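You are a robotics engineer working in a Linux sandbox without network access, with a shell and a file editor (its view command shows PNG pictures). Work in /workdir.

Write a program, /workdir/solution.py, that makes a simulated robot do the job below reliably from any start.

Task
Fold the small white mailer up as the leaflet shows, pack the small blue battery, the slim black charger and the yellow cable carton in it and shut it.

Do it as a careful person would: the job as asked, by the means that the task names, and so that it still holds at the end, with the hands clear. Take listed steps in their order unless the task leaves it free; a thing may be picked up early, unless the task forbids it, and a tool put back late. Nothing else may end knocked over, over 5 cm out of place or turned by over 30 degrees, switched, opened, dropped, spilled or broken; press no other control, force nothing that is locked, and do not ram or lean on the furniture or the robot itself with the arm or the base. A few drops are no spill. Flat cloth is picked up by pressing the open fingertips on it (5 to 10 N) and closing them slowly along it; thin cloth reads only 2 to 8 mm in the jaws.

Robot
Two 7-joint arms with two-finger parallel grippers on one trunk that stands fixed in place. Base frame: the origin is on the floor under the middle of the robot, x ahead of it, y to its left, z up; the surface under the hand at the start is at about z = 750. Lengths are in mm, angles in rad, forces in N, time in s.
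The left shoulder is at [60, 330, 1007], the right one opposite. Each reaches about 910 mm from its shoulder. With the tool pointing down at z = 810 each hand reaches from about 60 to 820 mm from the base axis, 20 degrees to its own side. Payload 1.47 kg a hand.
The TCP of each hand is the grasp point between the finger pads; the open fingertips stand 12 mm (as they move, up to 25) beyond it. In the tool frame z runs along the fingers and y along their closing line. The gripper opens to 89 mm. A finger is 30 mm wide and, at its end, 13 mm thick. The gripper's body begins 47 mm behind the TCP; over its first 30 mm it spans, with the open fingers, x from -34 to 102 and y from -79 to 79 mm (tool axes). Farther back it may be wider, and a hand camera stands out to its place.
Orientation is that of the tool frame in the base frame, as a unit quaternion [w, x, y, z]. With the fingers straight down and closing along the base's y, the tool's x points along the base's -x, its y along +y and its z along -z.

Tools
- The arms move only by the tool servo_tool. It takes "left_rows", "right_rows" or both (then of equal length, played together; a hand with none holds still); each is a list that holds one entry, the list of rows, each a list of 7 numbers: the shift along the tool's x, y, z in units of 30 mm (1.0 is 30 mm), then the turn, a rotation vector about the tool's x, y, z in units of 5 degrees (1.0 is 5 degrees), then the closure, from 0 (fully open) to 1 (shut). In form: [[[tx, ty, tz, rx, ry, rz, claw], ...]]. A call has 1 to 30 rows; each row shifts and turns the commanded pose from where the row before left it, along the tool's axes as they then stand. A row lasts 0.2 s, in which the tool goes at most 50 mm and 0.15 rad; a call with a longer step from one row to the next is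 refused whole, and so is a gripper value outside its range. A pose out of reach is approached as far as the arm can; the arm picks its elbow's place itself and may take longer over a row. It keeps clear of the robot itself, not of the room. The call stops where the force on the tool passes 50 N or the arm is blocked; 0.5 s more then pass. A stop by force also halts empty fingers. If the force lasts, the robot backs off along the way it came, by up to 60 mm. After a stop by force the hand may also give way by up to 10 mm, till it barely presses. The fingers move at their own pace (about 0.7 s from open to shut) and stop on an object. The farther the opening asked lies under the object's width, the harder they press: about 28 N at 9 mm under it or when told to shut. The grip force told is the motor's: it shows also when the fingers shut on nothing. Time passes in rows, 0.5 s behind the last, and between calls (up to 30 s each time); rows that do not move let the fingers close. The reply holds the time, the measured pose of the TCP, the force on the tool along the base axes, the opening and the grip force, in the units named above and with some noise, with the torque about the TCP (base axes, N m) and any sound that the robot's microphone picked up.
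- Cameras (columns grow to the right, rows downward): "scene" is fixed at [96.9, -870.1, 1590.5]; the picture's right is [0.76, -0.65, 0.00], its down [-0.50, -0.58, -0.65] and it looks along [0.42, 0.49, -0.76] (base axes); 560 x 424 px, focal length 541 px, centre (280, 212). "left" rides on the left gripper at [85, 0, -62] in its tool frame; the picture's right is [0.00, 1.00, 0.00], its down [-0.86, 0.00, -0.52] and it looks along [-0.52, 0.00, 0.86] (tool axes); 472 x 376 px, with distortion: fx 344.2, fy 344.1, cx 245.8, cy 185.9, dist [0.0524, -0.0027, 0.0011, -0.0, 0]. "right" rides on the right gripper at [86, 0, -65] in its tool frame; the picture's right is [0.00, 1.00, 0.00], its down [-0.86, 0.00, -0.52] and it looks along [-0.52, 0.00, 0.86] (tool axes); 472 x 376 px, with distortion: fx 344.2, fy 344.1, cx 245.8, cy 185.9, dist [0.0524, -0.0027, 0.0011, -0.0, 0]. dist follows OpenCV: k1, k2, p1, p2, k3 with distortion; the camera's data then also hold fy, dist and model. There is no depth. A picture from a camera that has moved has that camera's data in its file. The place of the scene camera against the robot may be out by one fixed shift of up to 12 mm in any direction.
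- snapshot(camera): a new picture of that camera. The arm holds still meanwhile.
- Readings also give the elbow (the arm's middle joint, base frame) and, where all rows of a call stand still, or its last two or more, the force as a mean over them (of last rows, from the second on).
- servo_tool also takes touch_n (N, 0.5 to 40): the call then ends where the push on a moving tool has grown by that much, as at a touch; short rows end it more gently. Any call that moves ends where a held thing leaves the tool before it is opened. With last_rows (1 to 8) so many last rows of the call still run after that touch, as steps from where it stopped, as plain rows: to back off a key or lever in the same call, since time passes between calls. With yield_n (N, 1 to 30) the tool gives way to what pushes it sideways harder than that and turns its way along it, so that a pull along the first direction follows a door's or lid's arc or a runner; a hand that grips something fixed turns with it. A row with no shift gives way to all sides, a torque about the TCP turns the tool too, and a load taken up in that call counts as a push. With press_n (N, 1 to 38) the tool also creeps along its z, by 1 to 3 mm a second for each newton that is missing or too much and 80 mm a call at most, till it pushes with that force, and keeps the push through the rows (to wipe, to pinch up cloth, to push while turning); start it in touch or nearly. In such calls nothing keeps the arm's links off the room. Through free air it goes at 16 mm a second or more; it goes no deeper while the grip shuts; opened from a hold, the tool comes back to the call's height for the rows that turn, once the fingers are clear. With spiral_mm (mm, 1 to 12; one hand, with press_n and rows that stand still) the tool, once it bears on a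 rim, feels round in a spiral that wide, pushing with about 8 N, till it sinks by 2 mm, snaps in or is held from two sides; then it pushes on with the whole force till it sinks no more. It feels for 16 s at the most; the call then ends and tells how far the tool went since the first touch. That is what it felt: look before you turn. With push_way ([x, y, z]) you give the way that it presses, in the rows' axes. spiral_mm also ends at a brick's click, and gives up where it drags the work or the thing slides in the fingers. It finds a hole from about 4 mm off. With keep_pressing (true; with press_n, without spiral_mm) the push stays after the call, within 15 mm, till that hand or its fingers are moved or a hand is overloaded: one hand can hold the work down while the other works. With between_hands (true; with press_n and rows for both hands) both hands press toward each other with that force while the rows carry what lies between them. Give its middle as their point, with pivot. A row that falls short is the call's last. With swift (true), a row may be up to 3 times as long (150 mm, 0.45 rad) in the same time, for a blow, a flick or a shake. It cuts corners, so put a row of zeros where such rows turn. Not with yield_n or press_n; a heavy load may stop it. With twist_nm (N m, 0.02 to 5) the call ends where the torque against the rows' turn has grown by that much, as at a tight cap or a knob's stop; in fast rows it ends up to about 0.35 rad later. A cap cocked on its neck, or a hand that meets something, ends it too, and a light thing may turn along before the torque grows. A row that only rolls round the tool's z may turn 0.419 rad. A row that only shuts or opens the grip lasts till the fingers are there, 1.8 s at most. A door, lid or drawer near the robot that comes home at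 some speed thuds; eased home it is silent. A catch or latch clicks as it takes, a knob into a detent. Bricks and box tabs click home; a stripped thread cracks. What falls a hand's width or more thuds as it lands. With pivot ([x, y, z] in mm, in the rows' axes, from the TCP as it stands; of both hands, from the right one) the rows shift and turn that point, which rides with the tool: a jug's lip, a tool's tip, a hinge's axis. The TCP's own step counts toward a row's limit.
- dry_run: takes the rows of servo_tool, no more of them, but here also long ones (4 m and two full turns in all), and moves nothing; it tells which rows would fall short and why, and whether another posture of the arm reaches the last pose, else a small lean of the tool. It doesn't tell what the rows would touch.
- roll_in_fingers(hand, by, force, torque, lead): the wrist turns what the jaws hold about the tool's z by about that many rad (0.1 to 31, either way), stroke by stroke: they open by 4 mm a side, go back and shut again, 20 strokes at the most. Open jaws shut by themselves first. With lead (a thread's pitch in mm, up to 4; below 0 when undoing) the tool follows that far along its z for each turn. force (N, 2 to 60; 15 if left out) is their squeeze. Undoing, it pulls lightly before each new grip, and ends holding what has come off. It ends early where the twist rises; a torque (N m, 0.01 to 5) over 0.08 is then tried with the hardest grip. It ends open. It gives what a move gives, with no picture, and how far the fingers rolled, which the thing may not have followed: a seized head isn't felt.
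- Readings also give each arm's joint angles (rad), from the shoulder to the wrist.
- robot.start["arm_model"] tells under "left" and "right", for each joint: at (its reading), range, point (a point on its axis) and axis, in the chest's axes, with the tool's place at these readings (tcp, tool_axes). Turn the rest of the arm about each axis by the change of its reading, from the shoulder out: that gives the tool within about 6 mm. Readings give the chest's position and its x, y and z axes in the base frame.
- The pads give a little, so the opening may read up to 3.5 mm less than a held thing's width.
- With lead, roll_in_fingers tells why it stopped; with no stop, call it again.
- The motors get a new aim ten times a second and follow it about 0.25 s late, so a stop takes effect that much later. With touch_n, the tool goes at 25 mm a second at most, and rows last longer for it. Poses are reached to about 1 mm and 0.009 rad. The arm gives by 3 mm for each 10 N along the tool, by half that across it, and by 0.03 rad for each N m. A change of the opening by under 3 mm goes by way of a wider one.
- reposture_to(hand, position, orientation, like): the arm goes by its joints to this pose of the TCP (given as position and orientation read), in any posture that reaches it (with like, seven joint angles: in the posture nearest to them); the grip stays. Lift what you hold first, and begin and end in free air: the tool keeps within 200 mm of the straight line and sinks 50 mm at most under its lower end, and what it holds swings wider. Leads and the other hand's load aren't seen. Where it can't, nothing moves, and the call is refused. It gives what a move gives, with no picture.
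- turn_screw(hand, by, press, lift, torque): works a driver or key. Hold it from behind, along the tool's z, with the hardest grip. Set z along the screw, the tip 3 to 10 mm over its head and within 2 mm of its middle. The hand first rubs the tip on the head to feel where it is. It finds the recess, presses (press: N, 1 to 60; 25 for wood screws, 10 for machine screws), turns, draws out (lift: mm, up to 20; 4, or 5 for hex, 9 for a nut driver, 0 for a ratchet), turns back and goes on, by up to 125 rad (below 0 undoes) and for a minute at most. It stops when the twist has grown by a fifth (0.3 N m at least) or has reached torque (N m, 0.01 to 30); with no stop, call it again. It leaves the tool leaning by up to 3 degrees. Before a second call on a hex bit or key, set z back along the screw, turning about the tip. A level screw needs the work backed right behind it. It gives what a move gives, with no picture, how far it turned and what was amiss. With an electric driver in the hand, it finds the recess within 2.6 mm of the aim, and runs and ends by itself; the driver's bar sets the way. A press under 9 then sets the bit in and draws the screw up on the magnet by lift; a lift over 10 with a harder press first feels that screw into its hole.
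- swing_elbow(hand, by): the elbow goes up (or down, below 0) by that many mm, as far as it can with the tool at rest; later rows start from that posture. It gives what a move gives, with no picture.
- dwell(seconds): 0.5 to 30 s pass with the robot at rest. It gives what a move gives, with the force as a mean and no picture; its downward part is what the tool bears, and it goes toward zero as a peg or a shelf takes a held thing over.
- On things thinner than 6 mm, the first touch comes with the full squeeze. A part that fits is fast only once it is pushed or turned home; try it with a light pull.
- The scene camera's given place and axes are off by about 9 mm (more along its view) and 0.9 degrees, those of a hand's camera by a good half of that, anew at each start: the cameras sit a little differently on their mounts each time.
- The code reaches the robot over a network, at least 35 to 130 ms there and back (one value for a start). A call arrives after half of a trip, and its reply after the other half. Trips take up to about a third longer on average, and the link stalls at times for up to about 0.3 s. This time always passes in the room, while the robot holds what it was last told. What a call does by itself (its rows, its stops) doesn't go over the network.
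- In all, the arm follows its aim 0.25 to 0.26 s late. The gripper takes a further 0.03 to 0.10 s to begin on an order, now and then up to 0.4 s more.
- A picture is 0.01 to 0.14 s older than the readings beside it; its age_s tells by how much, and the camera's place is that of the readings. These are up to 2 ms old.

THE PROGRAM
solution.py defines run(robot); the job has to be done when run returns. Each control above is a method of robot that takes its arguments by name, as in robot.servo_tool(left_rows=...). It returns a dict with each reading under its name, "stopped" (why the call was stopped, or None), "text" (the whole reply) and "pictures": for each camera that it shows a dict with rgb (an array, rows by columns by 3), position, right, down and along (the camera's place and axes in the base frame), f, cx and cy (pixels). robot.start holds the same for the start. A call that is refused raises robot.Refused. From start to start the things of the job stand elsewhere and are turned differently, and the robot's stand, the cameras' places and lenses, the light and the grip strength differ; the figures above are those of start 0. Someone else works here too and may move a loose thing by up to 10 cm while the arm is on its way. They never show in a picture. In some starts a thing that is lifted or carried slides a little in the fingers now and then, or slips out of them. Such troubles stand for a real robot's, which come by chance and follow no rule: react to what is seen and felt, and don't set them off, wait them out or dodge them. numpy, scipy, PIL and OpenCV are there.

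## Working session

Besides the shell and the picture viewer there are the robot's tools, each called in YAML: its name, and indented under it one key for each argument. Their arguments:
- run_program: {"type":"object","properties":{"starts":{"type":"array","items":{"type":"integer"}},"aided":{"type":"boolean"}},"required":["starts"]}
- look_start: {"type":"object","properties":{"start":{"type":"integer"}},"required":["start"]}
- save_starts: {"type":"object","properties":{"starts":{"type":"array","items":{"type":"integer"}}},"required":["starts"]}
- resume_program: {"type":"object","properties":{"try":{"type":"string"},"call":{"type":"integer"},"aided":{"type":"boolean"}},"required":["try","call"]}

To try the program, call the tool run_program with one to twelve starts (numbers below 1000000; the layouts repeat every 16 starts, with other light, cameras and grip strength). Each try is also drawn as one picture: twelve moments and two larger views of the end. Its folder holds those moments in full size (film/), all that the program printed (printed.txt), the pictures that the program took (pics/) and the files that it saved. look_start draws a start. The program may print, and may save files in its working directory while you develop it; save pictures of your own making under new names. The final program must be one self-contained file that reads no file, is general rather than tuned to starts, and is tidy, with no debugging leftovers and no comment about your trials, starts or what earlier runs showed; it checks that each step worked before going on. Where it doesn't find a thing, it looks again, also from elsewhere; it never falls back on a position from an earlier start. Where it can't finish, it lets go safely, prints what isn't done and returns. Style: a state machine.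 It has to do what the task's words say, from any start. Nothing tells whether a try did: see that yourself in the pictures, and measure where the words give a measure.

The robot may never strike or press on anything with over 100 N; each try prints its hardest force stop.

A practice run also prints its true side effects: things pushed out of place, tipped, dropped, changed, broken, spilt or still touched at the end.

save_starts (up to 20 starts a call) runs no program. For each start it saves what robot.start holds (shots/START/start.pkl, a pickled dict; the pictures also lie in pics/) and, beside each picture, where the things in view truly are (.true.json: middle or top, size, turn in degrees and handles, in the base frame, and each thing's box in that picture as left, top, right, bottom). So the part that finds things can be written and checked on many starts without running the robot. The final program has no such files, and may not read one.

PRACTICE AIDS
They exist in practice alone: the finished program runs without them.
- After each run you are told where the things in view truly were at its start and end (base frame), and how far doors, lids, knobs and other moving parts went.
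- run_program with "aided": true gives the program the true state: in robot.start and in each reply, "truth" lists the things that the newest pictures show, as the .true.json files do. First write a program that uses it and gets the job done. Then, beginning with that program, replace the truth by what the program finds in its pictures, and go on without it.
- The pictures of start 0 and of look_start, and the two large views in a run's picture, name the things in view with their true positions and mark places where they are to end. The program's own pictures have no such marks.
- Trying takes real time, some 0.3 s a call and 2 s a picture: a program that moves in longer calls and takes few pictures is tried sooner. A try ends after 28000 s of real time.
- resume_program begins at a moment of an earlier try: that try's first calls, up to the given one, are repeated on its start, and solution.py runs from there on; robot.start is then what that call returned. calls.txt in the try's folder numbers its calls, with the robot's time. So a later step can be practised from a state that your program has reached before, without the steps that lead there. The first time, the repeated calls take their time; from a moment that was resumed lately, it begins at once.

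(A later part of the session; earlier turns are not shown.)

```bash
cd /workdir && sed -n 1,420p dev/c_job.py
```

```text
# ---------------------------------------------------------------- the job

# Fingers astride the front wall: on which half, where along it and how low, the camera's azimuth,
# and how far the hand leans outwards and forwards.
Stance = namedtuple('Stance', 'side u z camera out tilt')
# How the flat blank is tackled: the hand that lifts and on which half, the azimuth that the other
# hand leans to, and the lifting hand's camera azimuth for lifting and for pinching.
Plan = namedtuple('Plan', 'worker side azimuth camera pinch')
Hold = namedtuple('Hold', 'hand stance anchor')

SQUARE = -90.                        # the mailer's yaw with the lid away from the robot
WORK_Y = {LEFT: -55., RIGHT: 30.}    # where the mailer stands while that hand works on its side
OVER_LID = 245.
ON_FLOOR, ON_BACK_WALL = (-8., 24.), (-45., 84.)   # where the holding hand presses


def jaws(stance, width, up=0., v=0., rows=1):
    tilt = rot(X, stance.tilt)
    point = vec(0, -CREASE, up) + tilt @ vec(stance.u, v, stance.z)
    return mirrored(tip_at(point, tilt @ grip(stance.camera, 0, stance.out), width, rows), stance.side)


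def holding(spot, azimuth, z):
    """Shut fingers that lean away from the other hand, with their lowest edge over a spot."""
    return corner((*spot, z), grip(azimuth, azimuth, 25), -Z)


def on_front_wall(camera, angle, radius):
    """Shut fingers against the outside of the front wall."""
    def wall(radius):
        return vec(50, -CREASE, CARD / 2) + rot(X, -angle) @ vec(0, -radius, -CARD / 2)

    R = grip(camera, 270, 18)
    point = wall(radius) if angle > 72 else wall(WALL) + R[:, 2] * min(WALL - radius, wall(WALL)[2] - 12)
    return corner(point, R, Y)


def behind_panel(R, hinge, azimuth, back, radius, clear=0.):
    """Shut fingers against the outside of an upright panel that points from `hinge` towards `azimuth`."""
    normal = flat(azimuth + 90 * back)
    half = TIP[0] * abs(R[:, 0] @ normal) + TIP[1] * abs(R[:, 1] @ normal)
    return tip_at(vec(*hinge) + radius * flat(azimuth) + (CARD / 2 + half + clear) * normal, R)


def on_lid(lid, flap, along, outside=0.):
    """A point of the lid (along < 0) or of the flap, counted from their crease."""
    return vec(0, 55, 64) + rot(X, lid) @ (LID * Z) + rot(X, lid + flap * (along > 0)) @ vec(0, outside, along)


def clearance(p, R, width, obstacles):
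    """How far a hand keeps from some cuboids, each a frame and two corners."""
    balls = np.array([(0, side * y, z, radius) for side in (-1, 1) for y, z, radius in (
        (width / 2 + 3, 10, 12), (width / 2 + 16, -28, 13), (62, -60, 17), (62, -85, 16))]
        + [(0, 0, -85, 42), (-38, 0, -105, 22), (0, 0, -150, 48), (0, 0, -215, 48), (85, 0, -68, 21), (65, 0, -112, 18)])
    centres = p + balls[:, :3] @ R.T
    return min((np.linalg.norm(frame.local(centres) - np.clip(frame.local(centres), low, high), axis=1) - balls[:, 3]).min()
               for frame, low, high in obstacles)


class Job:
    """The steps of the job.  Each raises Trouble if it did not work, and can then be begun again."""

    def __init__(self, robot):
        self.robot = robot
        self.hands = Hands(robot)
        self.eyes = Eyes(robot)
        self.angles = {}     # the creases as they are believed to stand
        self.edge = None     # the x of the table's front edge
        self.held = None     # the hand on the front wall
        self.loose = {}      # where the things lie that are not packed yet
        self.packed = {}     # where the others lie in the mailer
        self.fence = {}      # the y up to which the table beside a thing is sure to be free
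        self.lost = False    # whether the mailer has to be searched for

    # ------------------------------------------------------------ small moves

    def own(self, hand, *ways, **options):
        """Plays ways that are written for the right hand."""
        return self.hands.move(hand, *(mirrored(way, SIDE[hand]) for way in ways), **options)

    def travel(self, ways):
        self.hands.travel({hand: [mirrored(way, SIDE[hand]) for way in path] for hand, path in ways.items()})

    def within(self, frame, way):
        """A way that is given in another frame."""
        own = self.hands.frame
        return way._replace(p=own.local(frame.world(way.p)), R=own.axes.T @ frame.axes @ way.R)

    def ease(self, hand, frame, way):
        return self.hands.arm[hand].ease(frame.world(way.p), frame.axes @ way.R)

    def work_place(self, y):
        return Frame(max(self.edge + 70, 365.), y, SQUARE)

    def land(self, hand, way, force, above=8., below=8.):
        """Comes down until the fingers touch, which they should do at `way`, and presses."""
        self.hands.move(hand, moved(way, 0, 0, above))
        if not self.hands.move(hand, moved(way, 0, 0, -below), step=2, touch_n=2.5):
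            raise Trouble('there was nothing under the fingers')
        self.hands.press(hand, force)

    def withdraw(self):
        """Lets go of the mailer and takes both hands up."""
        self.release()
        hands = self.hands
        for hand in HANDS:
            way = hands.unloaded(hand, rows=2)
            if hands.tip(hand)[2] < 200:
                if hands.width(hand) > 1:
                    way = slow(way._replace(claw=claw_for(min(hands.width(hand) + 16, FULL_OPENING))), 4)
                back = drawn_back(slow(way, 1), 70)
                hands.move(hand, way, back, moved(back, 0, 0, max(0., 150 - back.p[2])))

    # ------------------------------------------------------------ looking

    def look(self, *hands):
        """Finds the mailer anew.  Returns the pictures, and how far it has moved in mm."""
        views, before = [self.eyes.view(hand) for hand in hands], self.hands.frame
        place, angles, share = self.eyes.fit(views, before, self.angles)
        if share < 0.8:
            place, angles, share = max((place, angles, share), self.eyes.find_mailer(views, self.angles, before),
                                       key=lambda found: found[2])
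        self.hands.seen(place, angles, share, before) #D
        if share < 0.55:
            self.lost = True
            raise Trouble('the mailer is not where it was')
        self.hands.frame, self.angles = place, angles
        if self.held:
            self.held = self.held._replace(anchor=self.hands.tip(self.held.hand))
        return views, norm(place.origin - before.origin) + 1.5 * abs(wrap(place.yaw - before.yaw))

    def views_from(self, poses):
        """Pictures from poses in the base frame."""
        self.hands.travel({hand: [self.within(BASE, way)] for hand, way in poses.items()})
        return [self.eyes.view(hand) for hand in poses]

    def survey(self):
        """Looks over the table from above, finds the mailer and the table's edge, and calibrates the cameras."""
        first = self.edge is None
        views = [self.eyes.view(hand, self.robot.start) for hand in HANDS] if first else []
        for count, (x, y, z, camera, lean) in enumerate(
                ((360, 130, 400, 180, 12), (480, 220, 330, 120, 0), (520, 110, 380, 180, 18), (400, 250, 400, 150, 0))):
            views += self.views_from({hand: tip_at((x, -side * y, z), grip(180 + side * (180 - camera), 0, lean), FULL_OPENING)
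                                      for hand, side in SIDE.items()})
            if not count:
                continue
            place, angles, share = self.eyes.find_mailer(views[-4:], self.angles)
            if first:
                place, angles, share = self.eyes.fit(views, place, angles, calibrate=True)
                self.edge = self.eyes.table_edge(views, 0.)
            self.hands.seen(place, angles, share, place); log('edge', self.edge, {h: np.round(m, 1).tolist() for h, m in self.eyes.mount.items()}) #D
            if share > 0.6 and self.edge:
                self.hands.frame, self.angles, self.lost = place, angles, False
                return
            views = views[-2:]
        self.edge = None if first else self.edge
        raise Trouble('the mailer is not to be seen')

    def check_folded(self, views, *names):
        for name in names:
            if max(self.eyes.stands_out(view, self.hands.frame, self.angles, name) for view in views) > 0.5:
                self.angles[name] = 0.
                raise Trouble(f'the {name} still stands out')

    # ------------------------------------------------------------ holding the front wall

    def pinch(self, hand, stance):
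        closing = ((42, -8), (30, -7), (20, -6), (12, -4), (6, -1.5), (0, 0), (0, 0), (0, 0), (0, 0))
        self.hands.move(hand, jaws(stance, 42, 100 - stance.z, -8), jaws(stance, 42, 76 - stance.z, -8))
        if self.hands.move(hand, jaws(stance, 42, 52 - stance.z, -8), step=5, touch_n=5):
            raise Trouble('the fingers met the top of the front wall')
        self.hands.move(hand, *(jaws(stance, width, 0, v) for width, v in closing))
        self.held = Hold(hand, stance, self.hands.tip(hand))
        self.hands.say('pinched', [hand], fw=90 - stance.tilt) #D
        self.check_hold()

    def check_hold(self):
        if not 1.2 < self.hands.width(self.held.hand) < 6:
            raise Trouble('the front wall is not in the fingers')

    def follow(self):
        """Moves the mailer's frame along with the fingers that hold it."""
        frame = self.hands.frame
        x, y, _ = frame.world(self.hands.tip(self.held.hand) - self.held.anchor)
        self.hands.frame = Frame(x, y, frame.yaw)

    def release(self):
        if not self.held:
            return
        self.follow()
        (hand, stance, _), self.held = self.held, None
        up = self.hands.tip(hand)[2] - stance.z + 1
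        opening = ((8, -2), (16, -5), (28, -7), (42, -8), (42, -8))
        self.hands.move(hand, jaws(stance, 0, up, rows=2), *(jaws(stance, width, up, v) for width, v in opening),
                        jaws(stance, 42, 100 - stance.z, -8))
        self.hands.say('released', [hand]) #D

    def hold(self, hand, low):
        """The hand clamps the front wall, brings the mailer before the other hand and holds it down.

        A `low` hold reaches to the floor and has its camera outwards, clear of a hand over the side wall.
        """
        hands, worker = self.hands, OTHER[hand]
        stance = Stance(SIDE[hand], 50, 8.5, 0, 7, 4) if low else Stance(SIDE[hand], 40, 30, 180, 0, 5)
        inward, outward = viewing((60, -10, 20), grip(175, 0, 35), 290), viewing((50, -20, 20), grip(350, 0, 7), 320)
        if not self.held or self.held[:2] != (hand, stance):
            self.release()
            self.travel({hand: self.by_way_of_side(hand, outward if low else inward),
                         worker: self.by_way_of_side(worker, tip_at((190, -30, 180), grip(175, 0, 15)))})
            self.look(hand)
            self.pinch(hand, stance)
        place, frame = self.work_place(WORK_Y[worker]), hands.frame
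        if norm(place.origin - frame.origin) > 12 or abs(wrap(place.yaw - frame.yaw)) > 4:
            way = hands.unloaded(hand, 8 * Z, rows=2)
            hands.move(hand, way, self.within(place, way), self.within(place, moved(way, 0, 0, -8)), step=30, turn=0.06)
            hands.frame = place
            self.check_hold()
        hands.press(hand, 14)
        self.follow()
        self.travel({worker: [inward]})
        hands.say('held') #D
        self.look(worker)
        if abs(self.held.anchor[1] + CREASE) > 10:
            raise Trouble('the mailer has slid in the fingers')

    def by_way_of_side(self, hand, way):
        """A path that does any large roll beside the mailer."""
        now = mirrored(self.hands.aim(hand), SIDE[hand])
        camera, goal = lean_and_camera(now.R)[1], lean_and_camera(way.R)[1]
        if abs(wrap(goal - camera)) < 50:
            return [moved(now, 0, 0, max(0., 150 - now.p[2])), way]
        return [moved(now, 0, 0, max(0., 150 - now.p[2])), tip_at((160, -30, 190), grip(camera)),
                tip_at((170, -20, 190), grip(goal)), way]

    # ------------------------------------------------------------ front and back wall

    def carry_path(self):
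        """The places on the way to the work place: the blank is turned near the table's edge, where there is room."""
        start, goal = self.hands.frame, self.work_place(20.)
        turn = wrap(goal.yaw - start.yaw)
        if abs(turn) < 45:
            return [Frame(*(vec(*start) + t * vec(goal.x - start.x, goal.y - start.y, turn))) for t in (0, 0.5, 1)]
        return [start] + [Frame(max(goal.x, 400.), 15 + math.copysign(35, turn), start.yaw + t * turn)
                          for t in np.linspace(0, 1, 2 + int(abs(turn) / 18))] + [goal]

    def plan(self):
        """Shares out the work on the flat blank so that the arms keep clear of their limits and of each other."""
        frame, options = self.hands.frame, []

        def trial(hand, side, *ways):
            tried = [self.ease(hand, frame, mirrored(way, side)) for way in ways]
            return min(ease for ease, _ in tried), [np.linspace(arm[:2], arm[1:3], 6).reshape(-1, 3) for _, arm in tried]

        def gap(one, other):
            return np.linalg.norm(one[:, None] - other, axis=2).min() - 125

        for worker, side in itertools.product(HANDS, (-1, 1)):
            holds = {azimuth: trial(OTHER[worker], side, holding(ON_FLOOR, azimuth, 0), holding(ON_BACK_WALL, azimuth, 0))
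                     for azimuth in (95, 110, 130, 150)}
            lifts = {camera: trial(worker, side, corner((22, -118, 0), grip(camera), Y), on_front_wall(camera, 21, 48),
                                   on_front_wall(camera, 140, 55)) for camera in (90, 270)}
            for pinch in (0, 180):
                way = jaws(Stance(1, 50, 7, pinch, 0, 0), 0)
                pinching = trial(worker, side, way, moved(way, 0, 43, 83))
                carrying = min(self.ease(worker, place, mirrored(self.aloft(way), side))[0] for place in self.carry_path())
                for (azimuth, hold), (camera, lift) in itertools.product(holds.items(), lifts.items()):
                    margin = min(40, hold[0], lift[0], pinching[0], carrying, gap(hold[1][1], pinching[1][1]),
                                 *(gap(hold[1][0], arm) for arm in lift[1]))
                    usual = (side == SIDE[worker]) + (camera == 90) + (pinch == 0) - abs(azimuth - 110) / 20
                    options.append((margin + 3 * usual, Plan(worker, side, azimuth, camera, pinch)))
        log('plan', max(options)) #D
        return max(options)[1]

    @staticmethod
    def aloft(way):
        """The pinching hand's pose for carrying, tipped so that the blank does not droop."""
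        return moved(turned(way, vec(0, -CREASE, 0), rot(X, 16)), 0, 0, 48)

    def approach_blank(self, plan, spot, target, R):
        """One hand presses the blank down at a spot, and the other looks whether it is still there."""
        hands, holder = self.hands, OTHER[plan.worker]
        hands.travel({holder: [mirrored(drawn_back(holding(spot, plan.azimuth, 25), 170), plan.side)],
                      plan.worker: [mirrored(viewing(target, R, 310), plan.side)]})
        self.look(plan.worker)
        hands.move(holder, mirrored(holding(spot, plan.azimuth, 30), plan.side))
        self.land(holder, mirrored(holding(spot, plan.azimuth, CARD), plan.side), 30, above=14)
        hands.say('held') #D
        if self.look(plan.worker)[1] > 12:
            raise Trouble('the blank has been moved')

    def lever(self, plan):
        """Pushes on the front wall's edge and lifts it by friction.  Returns the angle that it reached."""
        hands, worker, holder, push = self.hands, plan.worker, OTHER[plan.worker], 14.
        way = mirrored(corner((22, -CREASE - WALL - 4, 0), grip(plan.camera), Y), plan.side)
        hands.move(worker, moved(way, 0, -8, 110), moved(way, 0, -2, 25), moved(way, 0, 0, 5), slow(moved(way, 0, 0, -0.6), 2))
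        for _ in range(8):
            height = hands.tip(worker)[2]
            lift = 0.7 if hands.force(worker)[2] > 2.5 else 0.3 - height if height > 0.5 else 0.
            hands.go({worker: [hands.aim(worker, (0, 3.5, lift), rows=2)],
                      holder: [hands.bearing(holder, vec(0, 3 - 0.4 * hands.force(worker)[1], 32))]})
            hands.say('push') #D
            if hands.mock: return 50. #D
            if -hands.force(worker)[1] > 0.7 * push:
                break
        else:
            return 0.
        start, angle = hands.tip(worker), 0.
        for count in range(14):
            out, further = rot(X, -angle) @ -Y, rot(X, -angle - min(4 + 3.5 * count, 12, 52 - angle)) @ -Y
            shift = (WALL - push / 1.6) * (further - out) - out * np.clip((push - hands.force(worker) @ out) / 2, -3, 4)
            hands.move(worker, hands.aim(worker, shift, rows=3))
            hands.say('up', [worker]) #D
            if hands.force(worker) @ out < push / 4:
                break
            _, forward, up = hands.tip(worker) - start
            angle = heading((WALL - forward, up))
            if angle > 48:
                break
        return angle

    def fold_front_wall(self):
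        hands, plan = self.hands, self.plan()
        worker, holder = plan.worker, OTHER[plan.worker]
        self.approach_blank(plan, ON_FLOOR, (10, -80, 0), grip(plan.camera, 270, 25 if plan.camera == 90 else 0))
        if self.angles.get('front', 0.) < 15:
            angle = self.lever(plan)
            self.angles['front'] = max(0., 0.585 * (angle - 14))
            hands.move(worker, hands.aim(worker, (0, -25, 12), rows=2))
            if angle < 38:
                raise Trouble('the front wall slipped off the fingers')
        path = [mirrored(on_front_wall(plan.camera, angle, np.interp(angle, (72, 130), (46, 55))), plan.side)
                for angle in np.linspace(21, 130, 14)]
        hands.move(worker, moved(path[0], 0, -16, 30), moved(path[0], 0, -16, 0))
        hands.say('behind', fw=21) #D
        hands.move(worker, *path)
        hands.say('over', fw=130) #D
        for down in (12, 6, 5, 5):
            hands.move(worker, hands.aim(worker, (0, 1, -down), rows=3))
            hands.say('down', fw=146) #D
            if hands.force(worker)[2] > 19:
                break
        pressed = hands.force(worker)[2]
        hands.move(worker, slow(path[-1], 2), path[-4], path[-7], path[-9], moved(path[-9], 0, -10, 80))
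        hands.move(holder, hands.unloaded(holder, 10 * Z, rows=2), drawn_back(hands.unloaded(holder, 20 * Z), 60))
        hands.say('rest', fw=80) #D
        if pressed < 5 and not hands.mock:
            raise Trouble('the front wall was not under the fingers')
        self.angles.update({'front': 80., 'left front ear': -11., 'right front ear': -11.})

    def take_blank(self, plan):
        stance = Stance(plan.side, 50, 7, plan.pinch, 0, 0)
        if not self.held:
            way = viewing((20, 0, 10), grip(plan.pinch, 270, 10), 290)
            self.hands.travel({plan.worker: [mirrored(way, plan.side)], OTHER[plan.worker]: [
                mirrored(drawn_back(holding(ON_BACK_WALL, plan.azimuth, 25), 120), plan.side)]})
            self.look(plan.worker)
            self.pinch(plan.worker, stance)

    def break_back_crease(self):
        """Lifts the floor by the front wall while the back wall is held down, so that the lid will stand off the table."""
        hands, plan = self.hands, self.plan()
        worker, holder = plan.worker, OTHER[plan.worker]
        self.take_blank(plan)
        hands.move(holder, mirrored(holding(ON_BACK_WALL, plan.azimuth, 25), plan.side))
        self.land(holder, mirrored(holding(ON_BACK_WALL, plan.azimuth, CARD), plan.side), 25)
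        way = hands.aim(worker)
        arc = {angle: moved(way, 0, 2 * CREASE * (1 - cosd(angle)), 2 * CREASE * sind(angle)) for angle in range(55)}
        hands.move(worker, *(arc[angle] for angle in (5, 11, 17, 23, 29, 35, 42, 48, 54, 54)))
        hands.say('reverse') #D
        self.check_hold()
        hands.move(worker, *(arc[angle] for angle in (45, 36, 28, 20)))
        hands.go({holder: [hands.aim(holder, 20 * Z, rows=3), drawn_back(hands.aim(holder, 60 * Z), 130)],
                  worker: [slow(arc[20], 3), slow(arc[0], 2)]})
        hands.say('let go', bw=19) #D
        self.angles['back'] = 19.

    def carry(self):
        """Carries the blank by its front wall to where both hands reach all of it."""
        hands = self.hands
        if not self.held:
            self.take_blank(self.plan())
        worker, path = self.held.hand, self.carry_path()
        self.hands.travel({OTHER[worker]: [hands.aim(OTHER[worker], max(0., 230 - hands.tip(OTHER[worker])[2]) * Z), self.within(
            path[-1], mirrored(tip_at((260, 30, 230), grip(10)), SIDE[OTHER[worker]]))]})
        way = hands.aim(worker)
        hands.move(worker, slow(self.within(path[0], self.aloft(way)), 4))
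        hands.say('lifted', [worker]) #D
        for place in path[1:]:
            hands.move(worker, self.within(place, self.aloft(way)), step=25, turn=0.08)
            self.check_hold()
            self.held = self.held._replace(anchor=self.held.anchor)
        hands.move(worker, slow(self.within(path[-1], way), 5))
        hands.frame = path[-1]
        hands.say('carried', [worker]) #D
        self.release()

    def fold_back_wall(self):
        """The left hand lifts the lid by its end and folds the back wall over while the right holds the blank down."""
        hands = self.hands
        hold = holding((170, 0), 0, CARD)

        def at(angle, radius, back=0.):
            def wall(radius):
                return vec(-10, CREASE + back, CARD / 2) + rot(X, angle) @ vec(0, radius, -CARD / 2)
            R = rot(X, np.interp(angle, (22, 70), (12, 0))) @ grip(90, 0, 15)
            return corner(wall(radius) if angle > 90 else wall(217) - (217 - radius) * Z, R, -Y)

        self.travel({RIGHT: self.by_way_of_side(RIGHT, drawn_back(hold, 150)),
                     LEFT: self.by_way_of_side(LEFT, viewing((0, 40, 10), grip(10, 0, 0), 340))})
        self.look(LEFT)
        place = self.work_place(20.)
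        if norm(hands.frame.origin - place.origin) > 35 or abs(wrap(hands.frame.yaw - SQUARE)) > 12:
            raise Trouble('the blank is not at the work place', back_to='carry the blank')
        hands.move(RIGHT, moved(hold, 0, 0, 25))
        self.land(RIGHT, hold, 28)
        if self.look(LEFT)[1] > 12:
            raise Trouble('the blank has been moved')
        if self.angles['back'] < 11:
```

```bash
cd /workdir && sed -n 421,1000p dev/c_job.py
```

```text
            raise Trouble('the lid lies on the table', back_to='break the back crease')
        start = self.angles['back'] + 3
        first = at(start, 190, 22)
        self.travel({LEFT: [moved(first, 0, 0, 120)]})
        self.own(LEFT, first)
        hands.say('behind') #D
        up = [at(angle, 190) for angle in np.linspace(start, 118, 17)]
        down = [at(*point) for point in ((124, 175), (128, 150), (131, 125), (132, 100), (132, 78), (132, 55))]
        self.own(LEFT, *up)
        hands.say('118', bw=118) #D
        self.own(LEFT, *down)
        hands.say('132', bw=132) #D
        for angle in (143, 150, 156, 161, 165, 169, 173, 177):
            self.own(LEFT, slow(at(angle, 56), 3))
            _, v, z = hands.tip(LEFT)
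            hands.say('down', bw=150) #D
            if hands.force(LEFT)[2] > 27 or heading((CREASE - v + TIP[0], z - 5)) < 23:
                break
        self.own(LEFT, slow(down[-1], 2), *down[-2::-1], up[-1])
        hands.say('118', bw=118) #D
        self.own(LEFT, *(at(angle, 190) for angle in (108, 98, 88, 78, 70)), at(70, 245), tip_at((100, 70, 250), grip(110)))
        hands.move(RIGHT, hands.unloaded(RIGHT, 10 * Z, rows=2), drawn_back(hands.unloaded(RIGHT, 20 * Z), 100))
        hands.say('rest', bw=80) #D
        self.angles.update({'back': 80., 'left back ear': -15., 'right back ear': -15.})

    # ------------------------------------------------------------ ears, wings and sides

    def swing_in(self, hand, at):
        """Folds an upright panel right round against its wall, from where it springs back to square."""
        self.own(hand, at(0, clear=27))
        self.hands.say('behind') #D
        self.own(hand, *(at(angle) for angle in (*range(0, 160, 12), 160, 165, 170, 174)))
        self.hands.say('round') #D
        self.own(hand, *(at(angle) for angle in (155, 135, 115, 95, 85)), at(85, out=48))
        self.hands.say('rest') #D

    def fold_ears(self, hand):
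        self.hold(OTHER[hand], low=hand == LEFT)
        for back, name, R in ((-1, 'front', grip(163, -3, 65)), (1, 'back', grip(170, -10, 69))):
            def at(angle, out=0., clear=0.):
                radius = np.interp(angle, (50, 90), (38, 33)) if back > 0 else np.interp(angle, (110, 160), (32, 24))
                give = np.interp(angle, (110, 150, 174), (0, 7, 12)) if back > 0 else 0.
                return behind_panel(R, (84.7 + out, back * CREASE + give, 26), -back * angle, back, radius, clear)
            if self.angles[f'{hand} {name} ear'] < 60:
                self.travel({hand: [tip_at((165, -30, 110), R)] * (self.hands.tip(hand)[2] > 100) + [at(0, 34, 30)]})
                self.swing_in(hand, at)
                self.angles[f'{hand} {name} ear'] = 88.
                self.hands.say('ear', **{hand[0] + name[0] + 'e': 88}) #D
                self.follow()

    def raise_side(self, hand):
        """Tips the mailer to get a finger under the side's end, and lifts the side upright."""
        hands, holder, R = self.hands, OTHER[hand], grip(170, -10, 56)

        def at(u, z):
            return mirrored(corner((u, -18, z), R, Z), SIDE[hand])

        def under(angle):
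            return at(*(vec(88.2, CARD / 2, 0) + np.interp(angle, (30, 80), (112, 106)) * flat(angle) + CARD / 2 * flat(angle - 90))[:2])

        down = hands.unloaded(holder, rows=4)
        up = turned(down, vec(88 * SIDE[holder], 0, -2), rot(Y, 10 * SIDE[holder]))
        hands.go({hand: [at(190, 70), at(245, 55), at(245, 30)], holder: [down, moved(up, 0, 0, 1)]})
        hands.say('aloft') #D
        hands.move(hand, at(198, 30))
        hands.go({hand: [under(angle) for angle in (17, 20, 23, 26, 29)], holder: [slow(down, 5)]})
        hands.say('lifted', **{hand[0] + 'ow': 25}) #D
        hands.move(holder, hands.bearing(holder, 14 * Z))
        self.follow()
        hands.move(hand, *(under(angle) for angle in (36, 44, 52, 60, 69, 77, 86, 94)))
        hands.say('raised', **{hand[0] + 'ow': 88}) #D

    def roll_over(self, hand):
        """The inner finger rolls the side over the ears while the outer one catches the outer wall; then they squeeze."""
        def at(u, z, lean, width=0., rows=1, camera=None):
            """The edge of the inner pad is at u and z."""
            R = grip(camera or np.interp(lean, (8, 24), (270, 252)), 0, lean)
            return tip_at(vec(u, -12, z) + R[:, 1] * math.copysign(width / 2, R[0, 1]), R, width, rows)

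        self.own(hand, at(97, 99, 30, camera=175), at(99, 99, 12, camera=200), at(97, 99, 12, camera=255))
        self.hands.say('turned') #D
        self.own(hand, at(84, 99, 16), at(72, 96, 21), at(62, 89, 24), *(at(57, 83, 24, width) for width in (0, 12, 25, 38, 48, 48)))
        self.hands.say('opened', **{hand[0] + 'wt': 60}) #D
        self.own(hand, *(at(*point, 48, 2) for point in ((51, 75, 23), (48, 66.5, 19), (45, 56, 13), (43, 45, 8))))
        self.hands.say('over', **{hand[0] + 'wt': 90, hand[0] + 'iw': 30}) #D
        self.own(hand, *(at(90.5 - width, z, lean, width, 2) for width, z, lean in ((45, 33, 4), (43, 21, 0), (41, 9, 0))))
        self.hands.say('low', **{hand[0] + 'iw': 60}) #D
        self.own(hand, *(at(min(90.5 - width, SIDE_WALL - width / 2), z, 0, width) for width, z in (
            (34, 8), (27, 8), (20, 8), (13, 9), (6, 10), (0, 11), (0, 12), (0, 12), (0, 12))))
        self.hands.say('squeezed', **{hand[0] + 'iw': 90}) #D
        squeezed, (u, v, z) = self.hands.width(hand), self.hands.tip(hand)
        self.own(hand, *(tip_at((abs(u) - max(0, width - 26) / 2, v, z + up), grip(270), width)
                         for width, up in ((14, 1), (26, 1), (30, 1), (30, 1), (30, 30), (30, 72))))
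        if not 6.5 < squeezed < 13 and not self.hands.mock:
            raise Trouble('the side wall was not in the fingers')

    def seat_tab(self, hand):
        """Presses on top of the side wall, so that its tab clicks into the floor's slot."""
        hands, way = self.hands, tip_at((SIDE_WALL, -8, RIM), grip(270))
        self.own(hand, slow(moved(way, 0, 0, 24), 2), slow(moved(way, 0, 0, 4), 2))
        for _ in range(6):
            hands.move(hand, hands.aim(hand, -4 * Z, rows=2))
            hands.say('press') #D
            if hands.mock: break #D
            if hands.force(hand)[2] > 11:
                break
        height = hands.tip(hand)[2]
        hands.move(hand, hands.aim(hand, 70 * Z, rows=3))
        if abs(height - RIM) > 4:
            raise Trouble('the side wall does not stand')

    def fold_side(self, hand):
        hands = self.hands
        self.hold(OTHER[hand], low=True)
        self.check_folded(self.look(hand)[0], f'{hand} front ear', f'{hand} back ear')
        R = grip(170, -10, 69)
        if self.angles['back'] < 83 or hand == LEFT:
            # The side only rolls over a back wall that stands upright; a push on the wing stands it up.
            self.travel({hand: [tip_at((165, 30, 115), R)]})
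            self.own(hand, *(tip_at((u, v, 105), R, rows=rows) for u, v, rows in (
                (160, 125, 1), (112, 125, 1), (112, 95, 1), (112, 75, 1), (112, 55, 2), (112, 68, 2), (112, 90, 1), (170, 90, 1))))
            hands.say('stood', bw=86) #D
            self.angles['back'] = 86.
        hands.heard = ''
        self.raise_side(hand)
        self.roll_over(hand)
        self.seat_tab(hand)
        if 'click' not in hands.heard and not hands.mock:
            raise Trouble('the tab did not click')
        self.angles.update({'front': 86., f'{hand} outer': 90., f'{hand} top': 90., f'{hand} inner': 90.})

    def fold_wing(self, hand):
        R = grip(170, -10, 69)

        def at(angle, out=0., clear=0.):
            v = np.interp(angle, (0, 70, 110, 150, 174), (56, 50, 54, 62, 68))
            return behind_panel(R, (77.3 + out, v, 100), -angle, 1, 36, clear)

        self.hold(OTHER[hand], low=False)
        self.travel({hand: [tip_at((170, -10, 125), R), at(0, 50, 28)]})
        self.swing_in(hand, at)
        self.angles[f'{hand} wing'] = 90.
        self.hands.say('wing', **{hand[0] + 'lw': 90}) #D
        self.travel({hand: [tip_at((150, 0, 170), R), viewing((60, 20, 60), grip(175, 0, 35), 290)]})
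        self.check_folded(self.look(hand)[0], f'{hand} wing')

    # ------------------------------------------------------------ packing

    def obstacles(self, thing):
        """The mailer, the other things, and whatever may stand beyond the things on the right and at the back."""
        frame, far = self.hands.frame, 2000.
        return [(frame, (-90, -60, 0), (90, 60, RIM)), (frame, (-132, 45, 0), (132, 90, 160)), (frame, (-78, 45, 0), (78, 95, 222)),
                (BASE, (self.edge + 455, -far, 0), (far, far, 130)), (BASE, (self.edge + 200, -far, 0), (far, self.fence[thing], 270))] \
            + [(place, (-other.width / 2, -other.length / 2, 0), (other.width / 2, other.length / 2, other.height))
               for other, place in self.loose.items() if other is not thing]

    def room(self, hand, thing, place, way):
        """The least margin of a hand that comes straight down to a thing."""
        obstacles, margins = self.obstacles(thing), []
        for up in (0, OVER_LID / 2, OVER_LID):
            p, R = place.world(way.p + up * Z), place.axes @ way.R
            margins.append(clearance(p, R, FULL_OPENING * (1 - way.claw), obstacles))
        if min(margins) > -10:
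            margins += [self.ease(hand, place, moved(way, 0, 0, up))[0] for up in (0, OVER_LID)]
        return min(margins)

    def best_grasp(self, hand, thing, place):
        """The margin and the pose of the better grasp across a thing's width."""
        ways = [tip_at((0, 0, thing.height - 10), grip(camera, camera, 10), thing.width + 24) for camera in (90, 270)]
        return max(((self.room(hand, thing, place, way), way) for way in ways), key=lambda option: option[0])

    def seek_things(self):
        """Finds the things that are not packed yet."""
        x = self.hands.frame.x + 130
        for shift, y, lean in ((0, 170, 0), (-60, 260, 10), (40, 110, 15), (-150, 200, 20)):
            self.hands.travel({hand: [self.hands.aim(hand, max(0., OVER_LID - self.hands.tip(hand)[2]) * Z)] for hand in HANDS})
            views = self.views_from({hand: tip_at((x + shift, -side * y, 300), grip(180 - 15 * side, 0, lean)) for hand, side in SIDE.items()})
            self.loose = {}
            for thing in (BATTERY, CHARGER, CARTON):
                if thing not in self.packed:
                    score, place = max(self.eyes.find_thing([view], thing, (self.edge + 230, view.eye[1]), 300) for view in views)
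                    self.hands.saw(thing, score, place) #D
                    if score > 0.5:
                        self.loose[thing] = place
                        self.fence.setdefault(thing, min(place.y - 40, self.hands.frame.y - 250))
            if len(self.loose) + len(self.packed) == 3:
                break
        self.travel({hand: [tip_at((230, -20, OVER_LID), grip(250))] for hand in HANDS})

    def look_closer(self, hand, thing):
        """Finds a thing anew from just above it."""
        before = self.loose[thing]
        score, place = self.eyes.find_thing([self.eyes.view(hand)], thing, before, 45)
        self.hands.saw(thing, score, place) #D
        place = place._replace(yaw=before.yaw + wrap(2 * (place.yaw - before.yaw)) / 2)
        if score < 0.45 or norm(place.origin - before.origin) > 20 or abs(place.yaw - before.yaw) > 20:
            raise Trouble(f'the {thing.name} is not where it was')
        self.loose[thing] = place
        return place

    def drag_clear(self, hand, thing):
        """Presses on top of a thing that is too far off or hemmed in, and drags it to where it can be grasped."""
        hands, start, goals = self.hands, self.loose[thing], []
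        obstacles = self.obstacles(thing)
        for distance, azimuth in itertools.product((45, 85, 125, 165), range(60, 301, 20)):
            path = start.origin + np.linspace(0.25, 1, 4)[:, None] * distance * flat(azimuth)
            gap = min(np.linalg.norm(frame.local(path) - np.clip(frame.local(path), low, high), axis=1).min()
                      for frame, low, high in obstacles)
            goal = Frame(*path[-1, :2], start.yaw)
            margin = min(gap - thing.length / 2, 15)
            if margin > -10:
                goals.append((min(margin, self.best_grasp(hand, thing, goal)[0]) - distance / 20, goal))
        if not goals:
            raise Trouble(f'the {thing.name} is hemmed in')
        goal = max(goals)[1]
        ways = [corner((0, 0, thing.height), grip(azimuth + flip, azimuth, lean), -Z)
                for azimuth in range(0, 360, 30) for lean, flip in ((15, 0), (25, 0), (35, 180))]
        way = max(ways, key=lambda way: min(self.room(hand, thing, place, way) for place in (start, goal)))
        log('drag', thing.name, np.round(start), np.round(goal), max(goals)[0], [round(self.room(hand, thing, place, way)) for place in (start, goal)]) #D
        hands.travel({hand: [self.within(start, moved(way, 0, 0, up)) for up in (OVER_LID, 110)]})
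        self.land(hand, self.within(self.look_closer(hand, thing), way), 8, above=12)
        shift = (goal.origin - self.loose[thing].origin) @ hands.frame.axes
        hands.move(hand, hands.aim(hand, shift), step=8)
        hands.say('dragged', [hand]) #D
        hands.move(hand, hands.aim(hand, 15 * Z, rows=2), hands.aim(hand, OVER_LID * Z))
        self.loose[thing] = goal._replace(yaw=self.loose[thing].yaw)

    def check_grasp(self, hand, thing):
        if abs(self.hands.width(hand) - thing.width + 1) > 4 and not self.hands.mock:
            raise Trouble(f'the {thing.name} is not in the fingers')

    def pick(self, hand, thing):
        hands = self.hands
        if self.best_grasp(hand, thing, self.loose[thing])[0] < 5:
            self.drag_clear(hand, thing)
        margin, way = self.best_grasp(hand, thing, self.loose[thing])
        log('grasp', thing.name, round(margin), round(heading((self.loose[thing].axes @ way.R)[:, 0]))) #D
        if margin < -5:
            raise Trouble(f'there is no room to grasp the {thing.name}')
        hands.travel({hand: [self.within(self.loose[thing], moved(way, 0, 0, up)) for up in (OVER_LID, 110)]})
        way = self.within(self.look_closer(hand, thing), way)
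        hands.move(hand, moved(way, 0, 0, 22))
        if hands.move(hand, way, step=5, touch_n=4):
            raise Trouble(f'the fingers met the top of the {thing.name}')
        shut = tip_at(way.p + way.R[:, 2] * tip_length(way.claw), way.R, thing.width)._replace(claw=1.)
        hands.move(hand, slow(shut, 3), slow(shut, 2))
        hands.say('gripped', [hand]) #D
        self.check_grasp(hand, thing)
        hands.move(hand, slow(moved(shut, 0, 0, 40), 2), moved(shut, 0, 0, OVER_LID))
        self.check_grasp(hand, thing)

    def look_inside(self, hand):
        """Looks straight down into the mailer."""
        way = viewing((0, 35, 10), grip(270, 90, 20), 360)
        self.hands.travel({hand: [way._replace(claw=self.hands.claw[hand])]})
        return self.look(hand)[0]

    def put(self, hand, thing, u, push):
        """Sets the held thing down in the mailer at `u`, and pushes it on to one side."""
        hands, R = self.hands, grip(270, 270, 10)

        def at(u, z, width, rows=1):
            return tip_at((u, 3, z), R, width, rows)

        def held(z):
            return at(u, z, thing.width)._replace(claw=1.)

        self.look_inside(hand)
        self.check_grasp(hand, thing)
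        low = thing.height - 10 + CARD if push else CHARGER.height + CARD + 4.5   # between the others the fingers stay above them
        hands.move(hand, moved(held(OVER_LID), 0, -25, 0), held(130), held(90))
        hands.move(hand, held(low), step=5, touch_n=4)
        hands.say('down', [hand]) #D
        if hands.tip(hand)[2] > low + 4:
            self.set_aside(hand, thing)
            raise Trouble(f'something is in the way of the {thing.name}')
        ways = [at(u, low, thing.width + 8, 4), at(u, 30, thing.width + 8, 2)]
        if push:
            inner, last = u - push * (thing.width / 2 + 19), push * (71 - thing.width - 13)
            ways += [at(inner, 30, 0, 3), at(inner, 12, 0, 2), at(last, 12, 0, 6), at(last - 6 * push, 14, 0)]
        hands.move(hand, *ways, drawn_back(slow(ways[-1], 2), 90), moved(drawn_back(ways[-1], 90), 0, -10, OVER_LID - 100))

    def set_aside(self, hand, thing):
        """Takes the held thing out of the mailer and lays it on the table beside it."""
        hands = self.hands
        way = tip_at((190 * SIDE[hand], -5, 0), grip(270, 270, 10), thing.width)._replace(claw=1.)
        hands.move(hand, hands.aim(hand, (130 - hands.tip(hand)[2]) * Z), moved(way, 0, 0, 130), moved(way, 0, 0, 35))
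        hands.move(hand, moved(way, 0, 0, 4), step=5, touch_n=3)

    def pack(self, thing, u, push):
        self.release()
        if thing not in self.loose:
            self.seek_things()
        if thing not in self.loose:
            raise Trouble(f'the {thing.name} is not to be seen')
        hand = LEFT if self.loose[thing].y > self.hands.frame.y else RIGHT
        self.travel({OTHER[hand]: [tip_at((230, -20, OVER_LID), grip(250))]})
        self.pick(hand, thing)
        if not push:
            u = sum(place.x - math.copysign(other.width / 2, place.x) for other, place in self.packed.items()) / 2
        self.put(hand, thing, u, push)
        frame = self.hands.frame
        score, place = self.eyes.find_thing(self.look_inside(hand), thing, frame, 70, packed=True)
        self.hands.saw(thing, score, place) #D
        del self.loose[thing]
        if score < 0.45:
            raise Trouble(f'the {thing.name} is not in the mailer')
        self.packed[thing] = Frame(*self.hands.frame.local(place.origin)[:2], wrap(2 * (place.yaw - self.hands.frame.yaw)) / 2)
        log('packed', np.round(self.packed[thing])) #D

    # ------------------------------------------------------------ the lid

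    def lean_on_wall(self):
        """The right hand holds the mailer down by the top of its side wall, clear of the lid."""
        if self.hands.force(RIGHT)[2] > 10:
            return
        self.hold(LEFT, low=False)
        way = corner((85.5, 0, RIM), grip(175, -5, 82), -Z)
        self.travel({RIGHT: [moved(way, 50, 0, 70)]})
        self.own(RIGHT, moved(way, 30, 0, 22), moved(way, 0, 0, 10), slow(way, 2))
        self.hands.press(RIGHT, 22)
        self.hands.say('leaning') #D
        if abs(self.hands.tip(RIGHT)[2] - RIM - TIP[0]) > 5 and not self.hands.mock:
            raise Trouble('the side wall is not under the fingers')
        self.release()

    def fold_flap(self):
        """The left hand pinches the flap from its side and rolls it over."""
        def at(flap, width=0., u=46):
            return tip_at(on_lid(0, flap, 33) + vec(u, 1, 0), rot(X, flap) @ grip(0, 0, 90), width)

        self.lean_on_wall()
        self.travel({LEFT: [tip_at((150, -30, 170), grip(180, 0, 30)), tip_at((190, 20, 200), grip(90, 0, 45)), at(0, 50, 150), at(0, 50, 100)]})
        self.own(LEFT, at(0, 50), *(at(0, width) for width in (30, 15, 0, 0, 0)))
        self.hands.say('pinched') #D
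        if not 1.2 < self.hands.width(LEFT) < 6 and not self.hands.mock:
            raise Trouble('the flap is not in the fingers')
        self.own(LEFT, *(at(flap) for flap in np.linspace(7, 92, 12)))
        self.hands.say('flap', tf=90) #D
        self.own(LEFT, *(at(flap) for flap in np.linspace(85, 48, 6)), at(48, 12), at(48, 24), at(48, 24), at(48, 24, 110))
        self.hands.say('let go', tf=45) #D
        self.angles['flap'] = 45.

    def shut_lid(self):
        """Open fingers astride the crease fold the flap under and steer it in behind the front wall; then they press."""
        hands = self.hands

        def astride(lid, flap):
            front, rear = on_lid(lid, flap, 35, CARD / 2), on_lid(lid, flap, -34, 3.5)
            tilt, width = rot(X, max(-30., heading((rear - front)[1:]))), min(56., norm(rear - front))
            return tip_at(front + tilt @ Y * width / 2 - 6 * X, tilt @ grip(180), width, 2)

        def on_top(lid, tilt, width=0., back=34., rows=2):
            """The rear finger is on the lid."""
            return tip_at(on_lid(lid, 0, -back, CARD / 2) - rot(X, tilt) @ Y * width / 2 - 6 * X, rot(X, tilt) @ grip(180), width, rows)

        self.lean_on_wall()
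        first = slow(astride(0, 46), 1)
        self.travel({LEFT: [moved(first, 130, 0, 45), moved(first, 0, 0, 45), moved(first, 0, 0, 12)]})
        hands.say('above') #D
        self.own(LEFT, *(astride(*angles) for angles in ((2, 50), (8, 60), (13, 75), (16, 90), (20, 104), (30, 109))))
        hands.say('under', l=25, tf=110) #D
        self.own(LEFT, *(astride(*angles) for angles in ((42, 110), (52, 110), (57, 110), (61, 110), (66, 108))))
        hands.say('steered', l=64) #D
        self.own(LEFT, on_top(69, 15, 48), on_top(72, 0, 52), on_top(73, -20, 50), *(on_top(73, -22, width, rows=1) for width in (35, 18, 0, 0)))
        hands.say('on top', l=72, tf=100) #D
        for lid in (78, 84, 88, 92, 95, 98, 101):
            self.own(LEFT, on_top(lid, min(0, lid - 92), back=26))
            hands.say(f'lid {lid}', l=min(lid, 90), tf=90) #D
            if hands.force(LEFT)[2] > 12:
                break
        height = hands.tip(LEFT)[2]
        hands.move(LEFT, hands.aim(LEFT, 12 * Z, rows=4), hands.aim(LEFT, 70 * Z, rows=3))
        hands.move(RIGHT, hands.aim(RIGHT, 25 * Z, rows=3), hands.aim(RIGHT, (60, 0, 70), rows=2))
        hands.say('free') #D
        if height > RIM + 4:
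            raise Trouble('the lid does not go down')
        self.angles.update(back=90., lid=90., flap=90.)
        self.travel({LEFT: [viewing((0, 0, RIM), grip(175, 0, 25), 300)], RIGHT: [tip_at((220, 0, 180), grip(175, 0, 30))]})
        self.look(LEFT)
        hands.say('end') #D
        if self.angles['back'] + self.angles['lid'] < 172:
            raise Trouble('the lid has sprung open')


STEPS = (
    ('find the mailer', Job.survey),
    ('fold the front wall', Job.fold_front_wall),
    ('break the back crease', Job.break_back_crease),
    ('carry the blank', Job.carry),
    ('fold the back wall', Job.fold_back_wall),
    ('fold the right ears', Job.fold_ears, RIGHT),
    ('fold the left ears', Job.fold_ears, LEFT),
    ('fold the left side', Job.fold_side, LEFT),
    ('fold the right side', Job.fold_side, RIGHT),
    ('pack the charger', Job.pack, CHARGER, -17., -1),
    ('pack the cable carton', Job.pack, CARTON, 15., 1),
    ('pack the battery', Job.pack, BATTERY, 0., 0),
    ('fold the left wing', Job.fold_wing, LEFT),
    ('fold the right wing', Job.fold_wing, RIGHT),
    ('fold the flap', Job.fold_flap),
    ('shut the lid', Job.shut_lid))
TRIES = 3


def run(robot):
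    job, names = Job(robot), [step[0] for step in STEPS]
    state, failures = 0, dict.fromkeys(names, 0)
    while state < len(STEPS):
        name, step, *arguments = STEPS[state]
        log('==', name, 'cpu %.0f' % time.process_time()) #D
        if name == STOP: return #D
        try:
            if job.lost:
                job.survey()
            step(job, *arguments)
            state += 1
        except (Trouble, robot.Refused) as trouble:
            print(f'Trouble in "{name}": {trouble}')
            log('TROUBLE', trouble); job.hands.say('trouble') #D
            failures[name] += 1
            job.loose = {}
            try:
                job.withdraw()
            except (Trouble, robot.Refused):
                failures[name] = TRIES
            if failures[name] >= TRIES:
                print('Not done: ' + ', '.join(names[state:]))
                return
            state = names.index(getattr(trouble, 'back_to', None) or name)
    print('The mailer is folded, packed and shut.')
```

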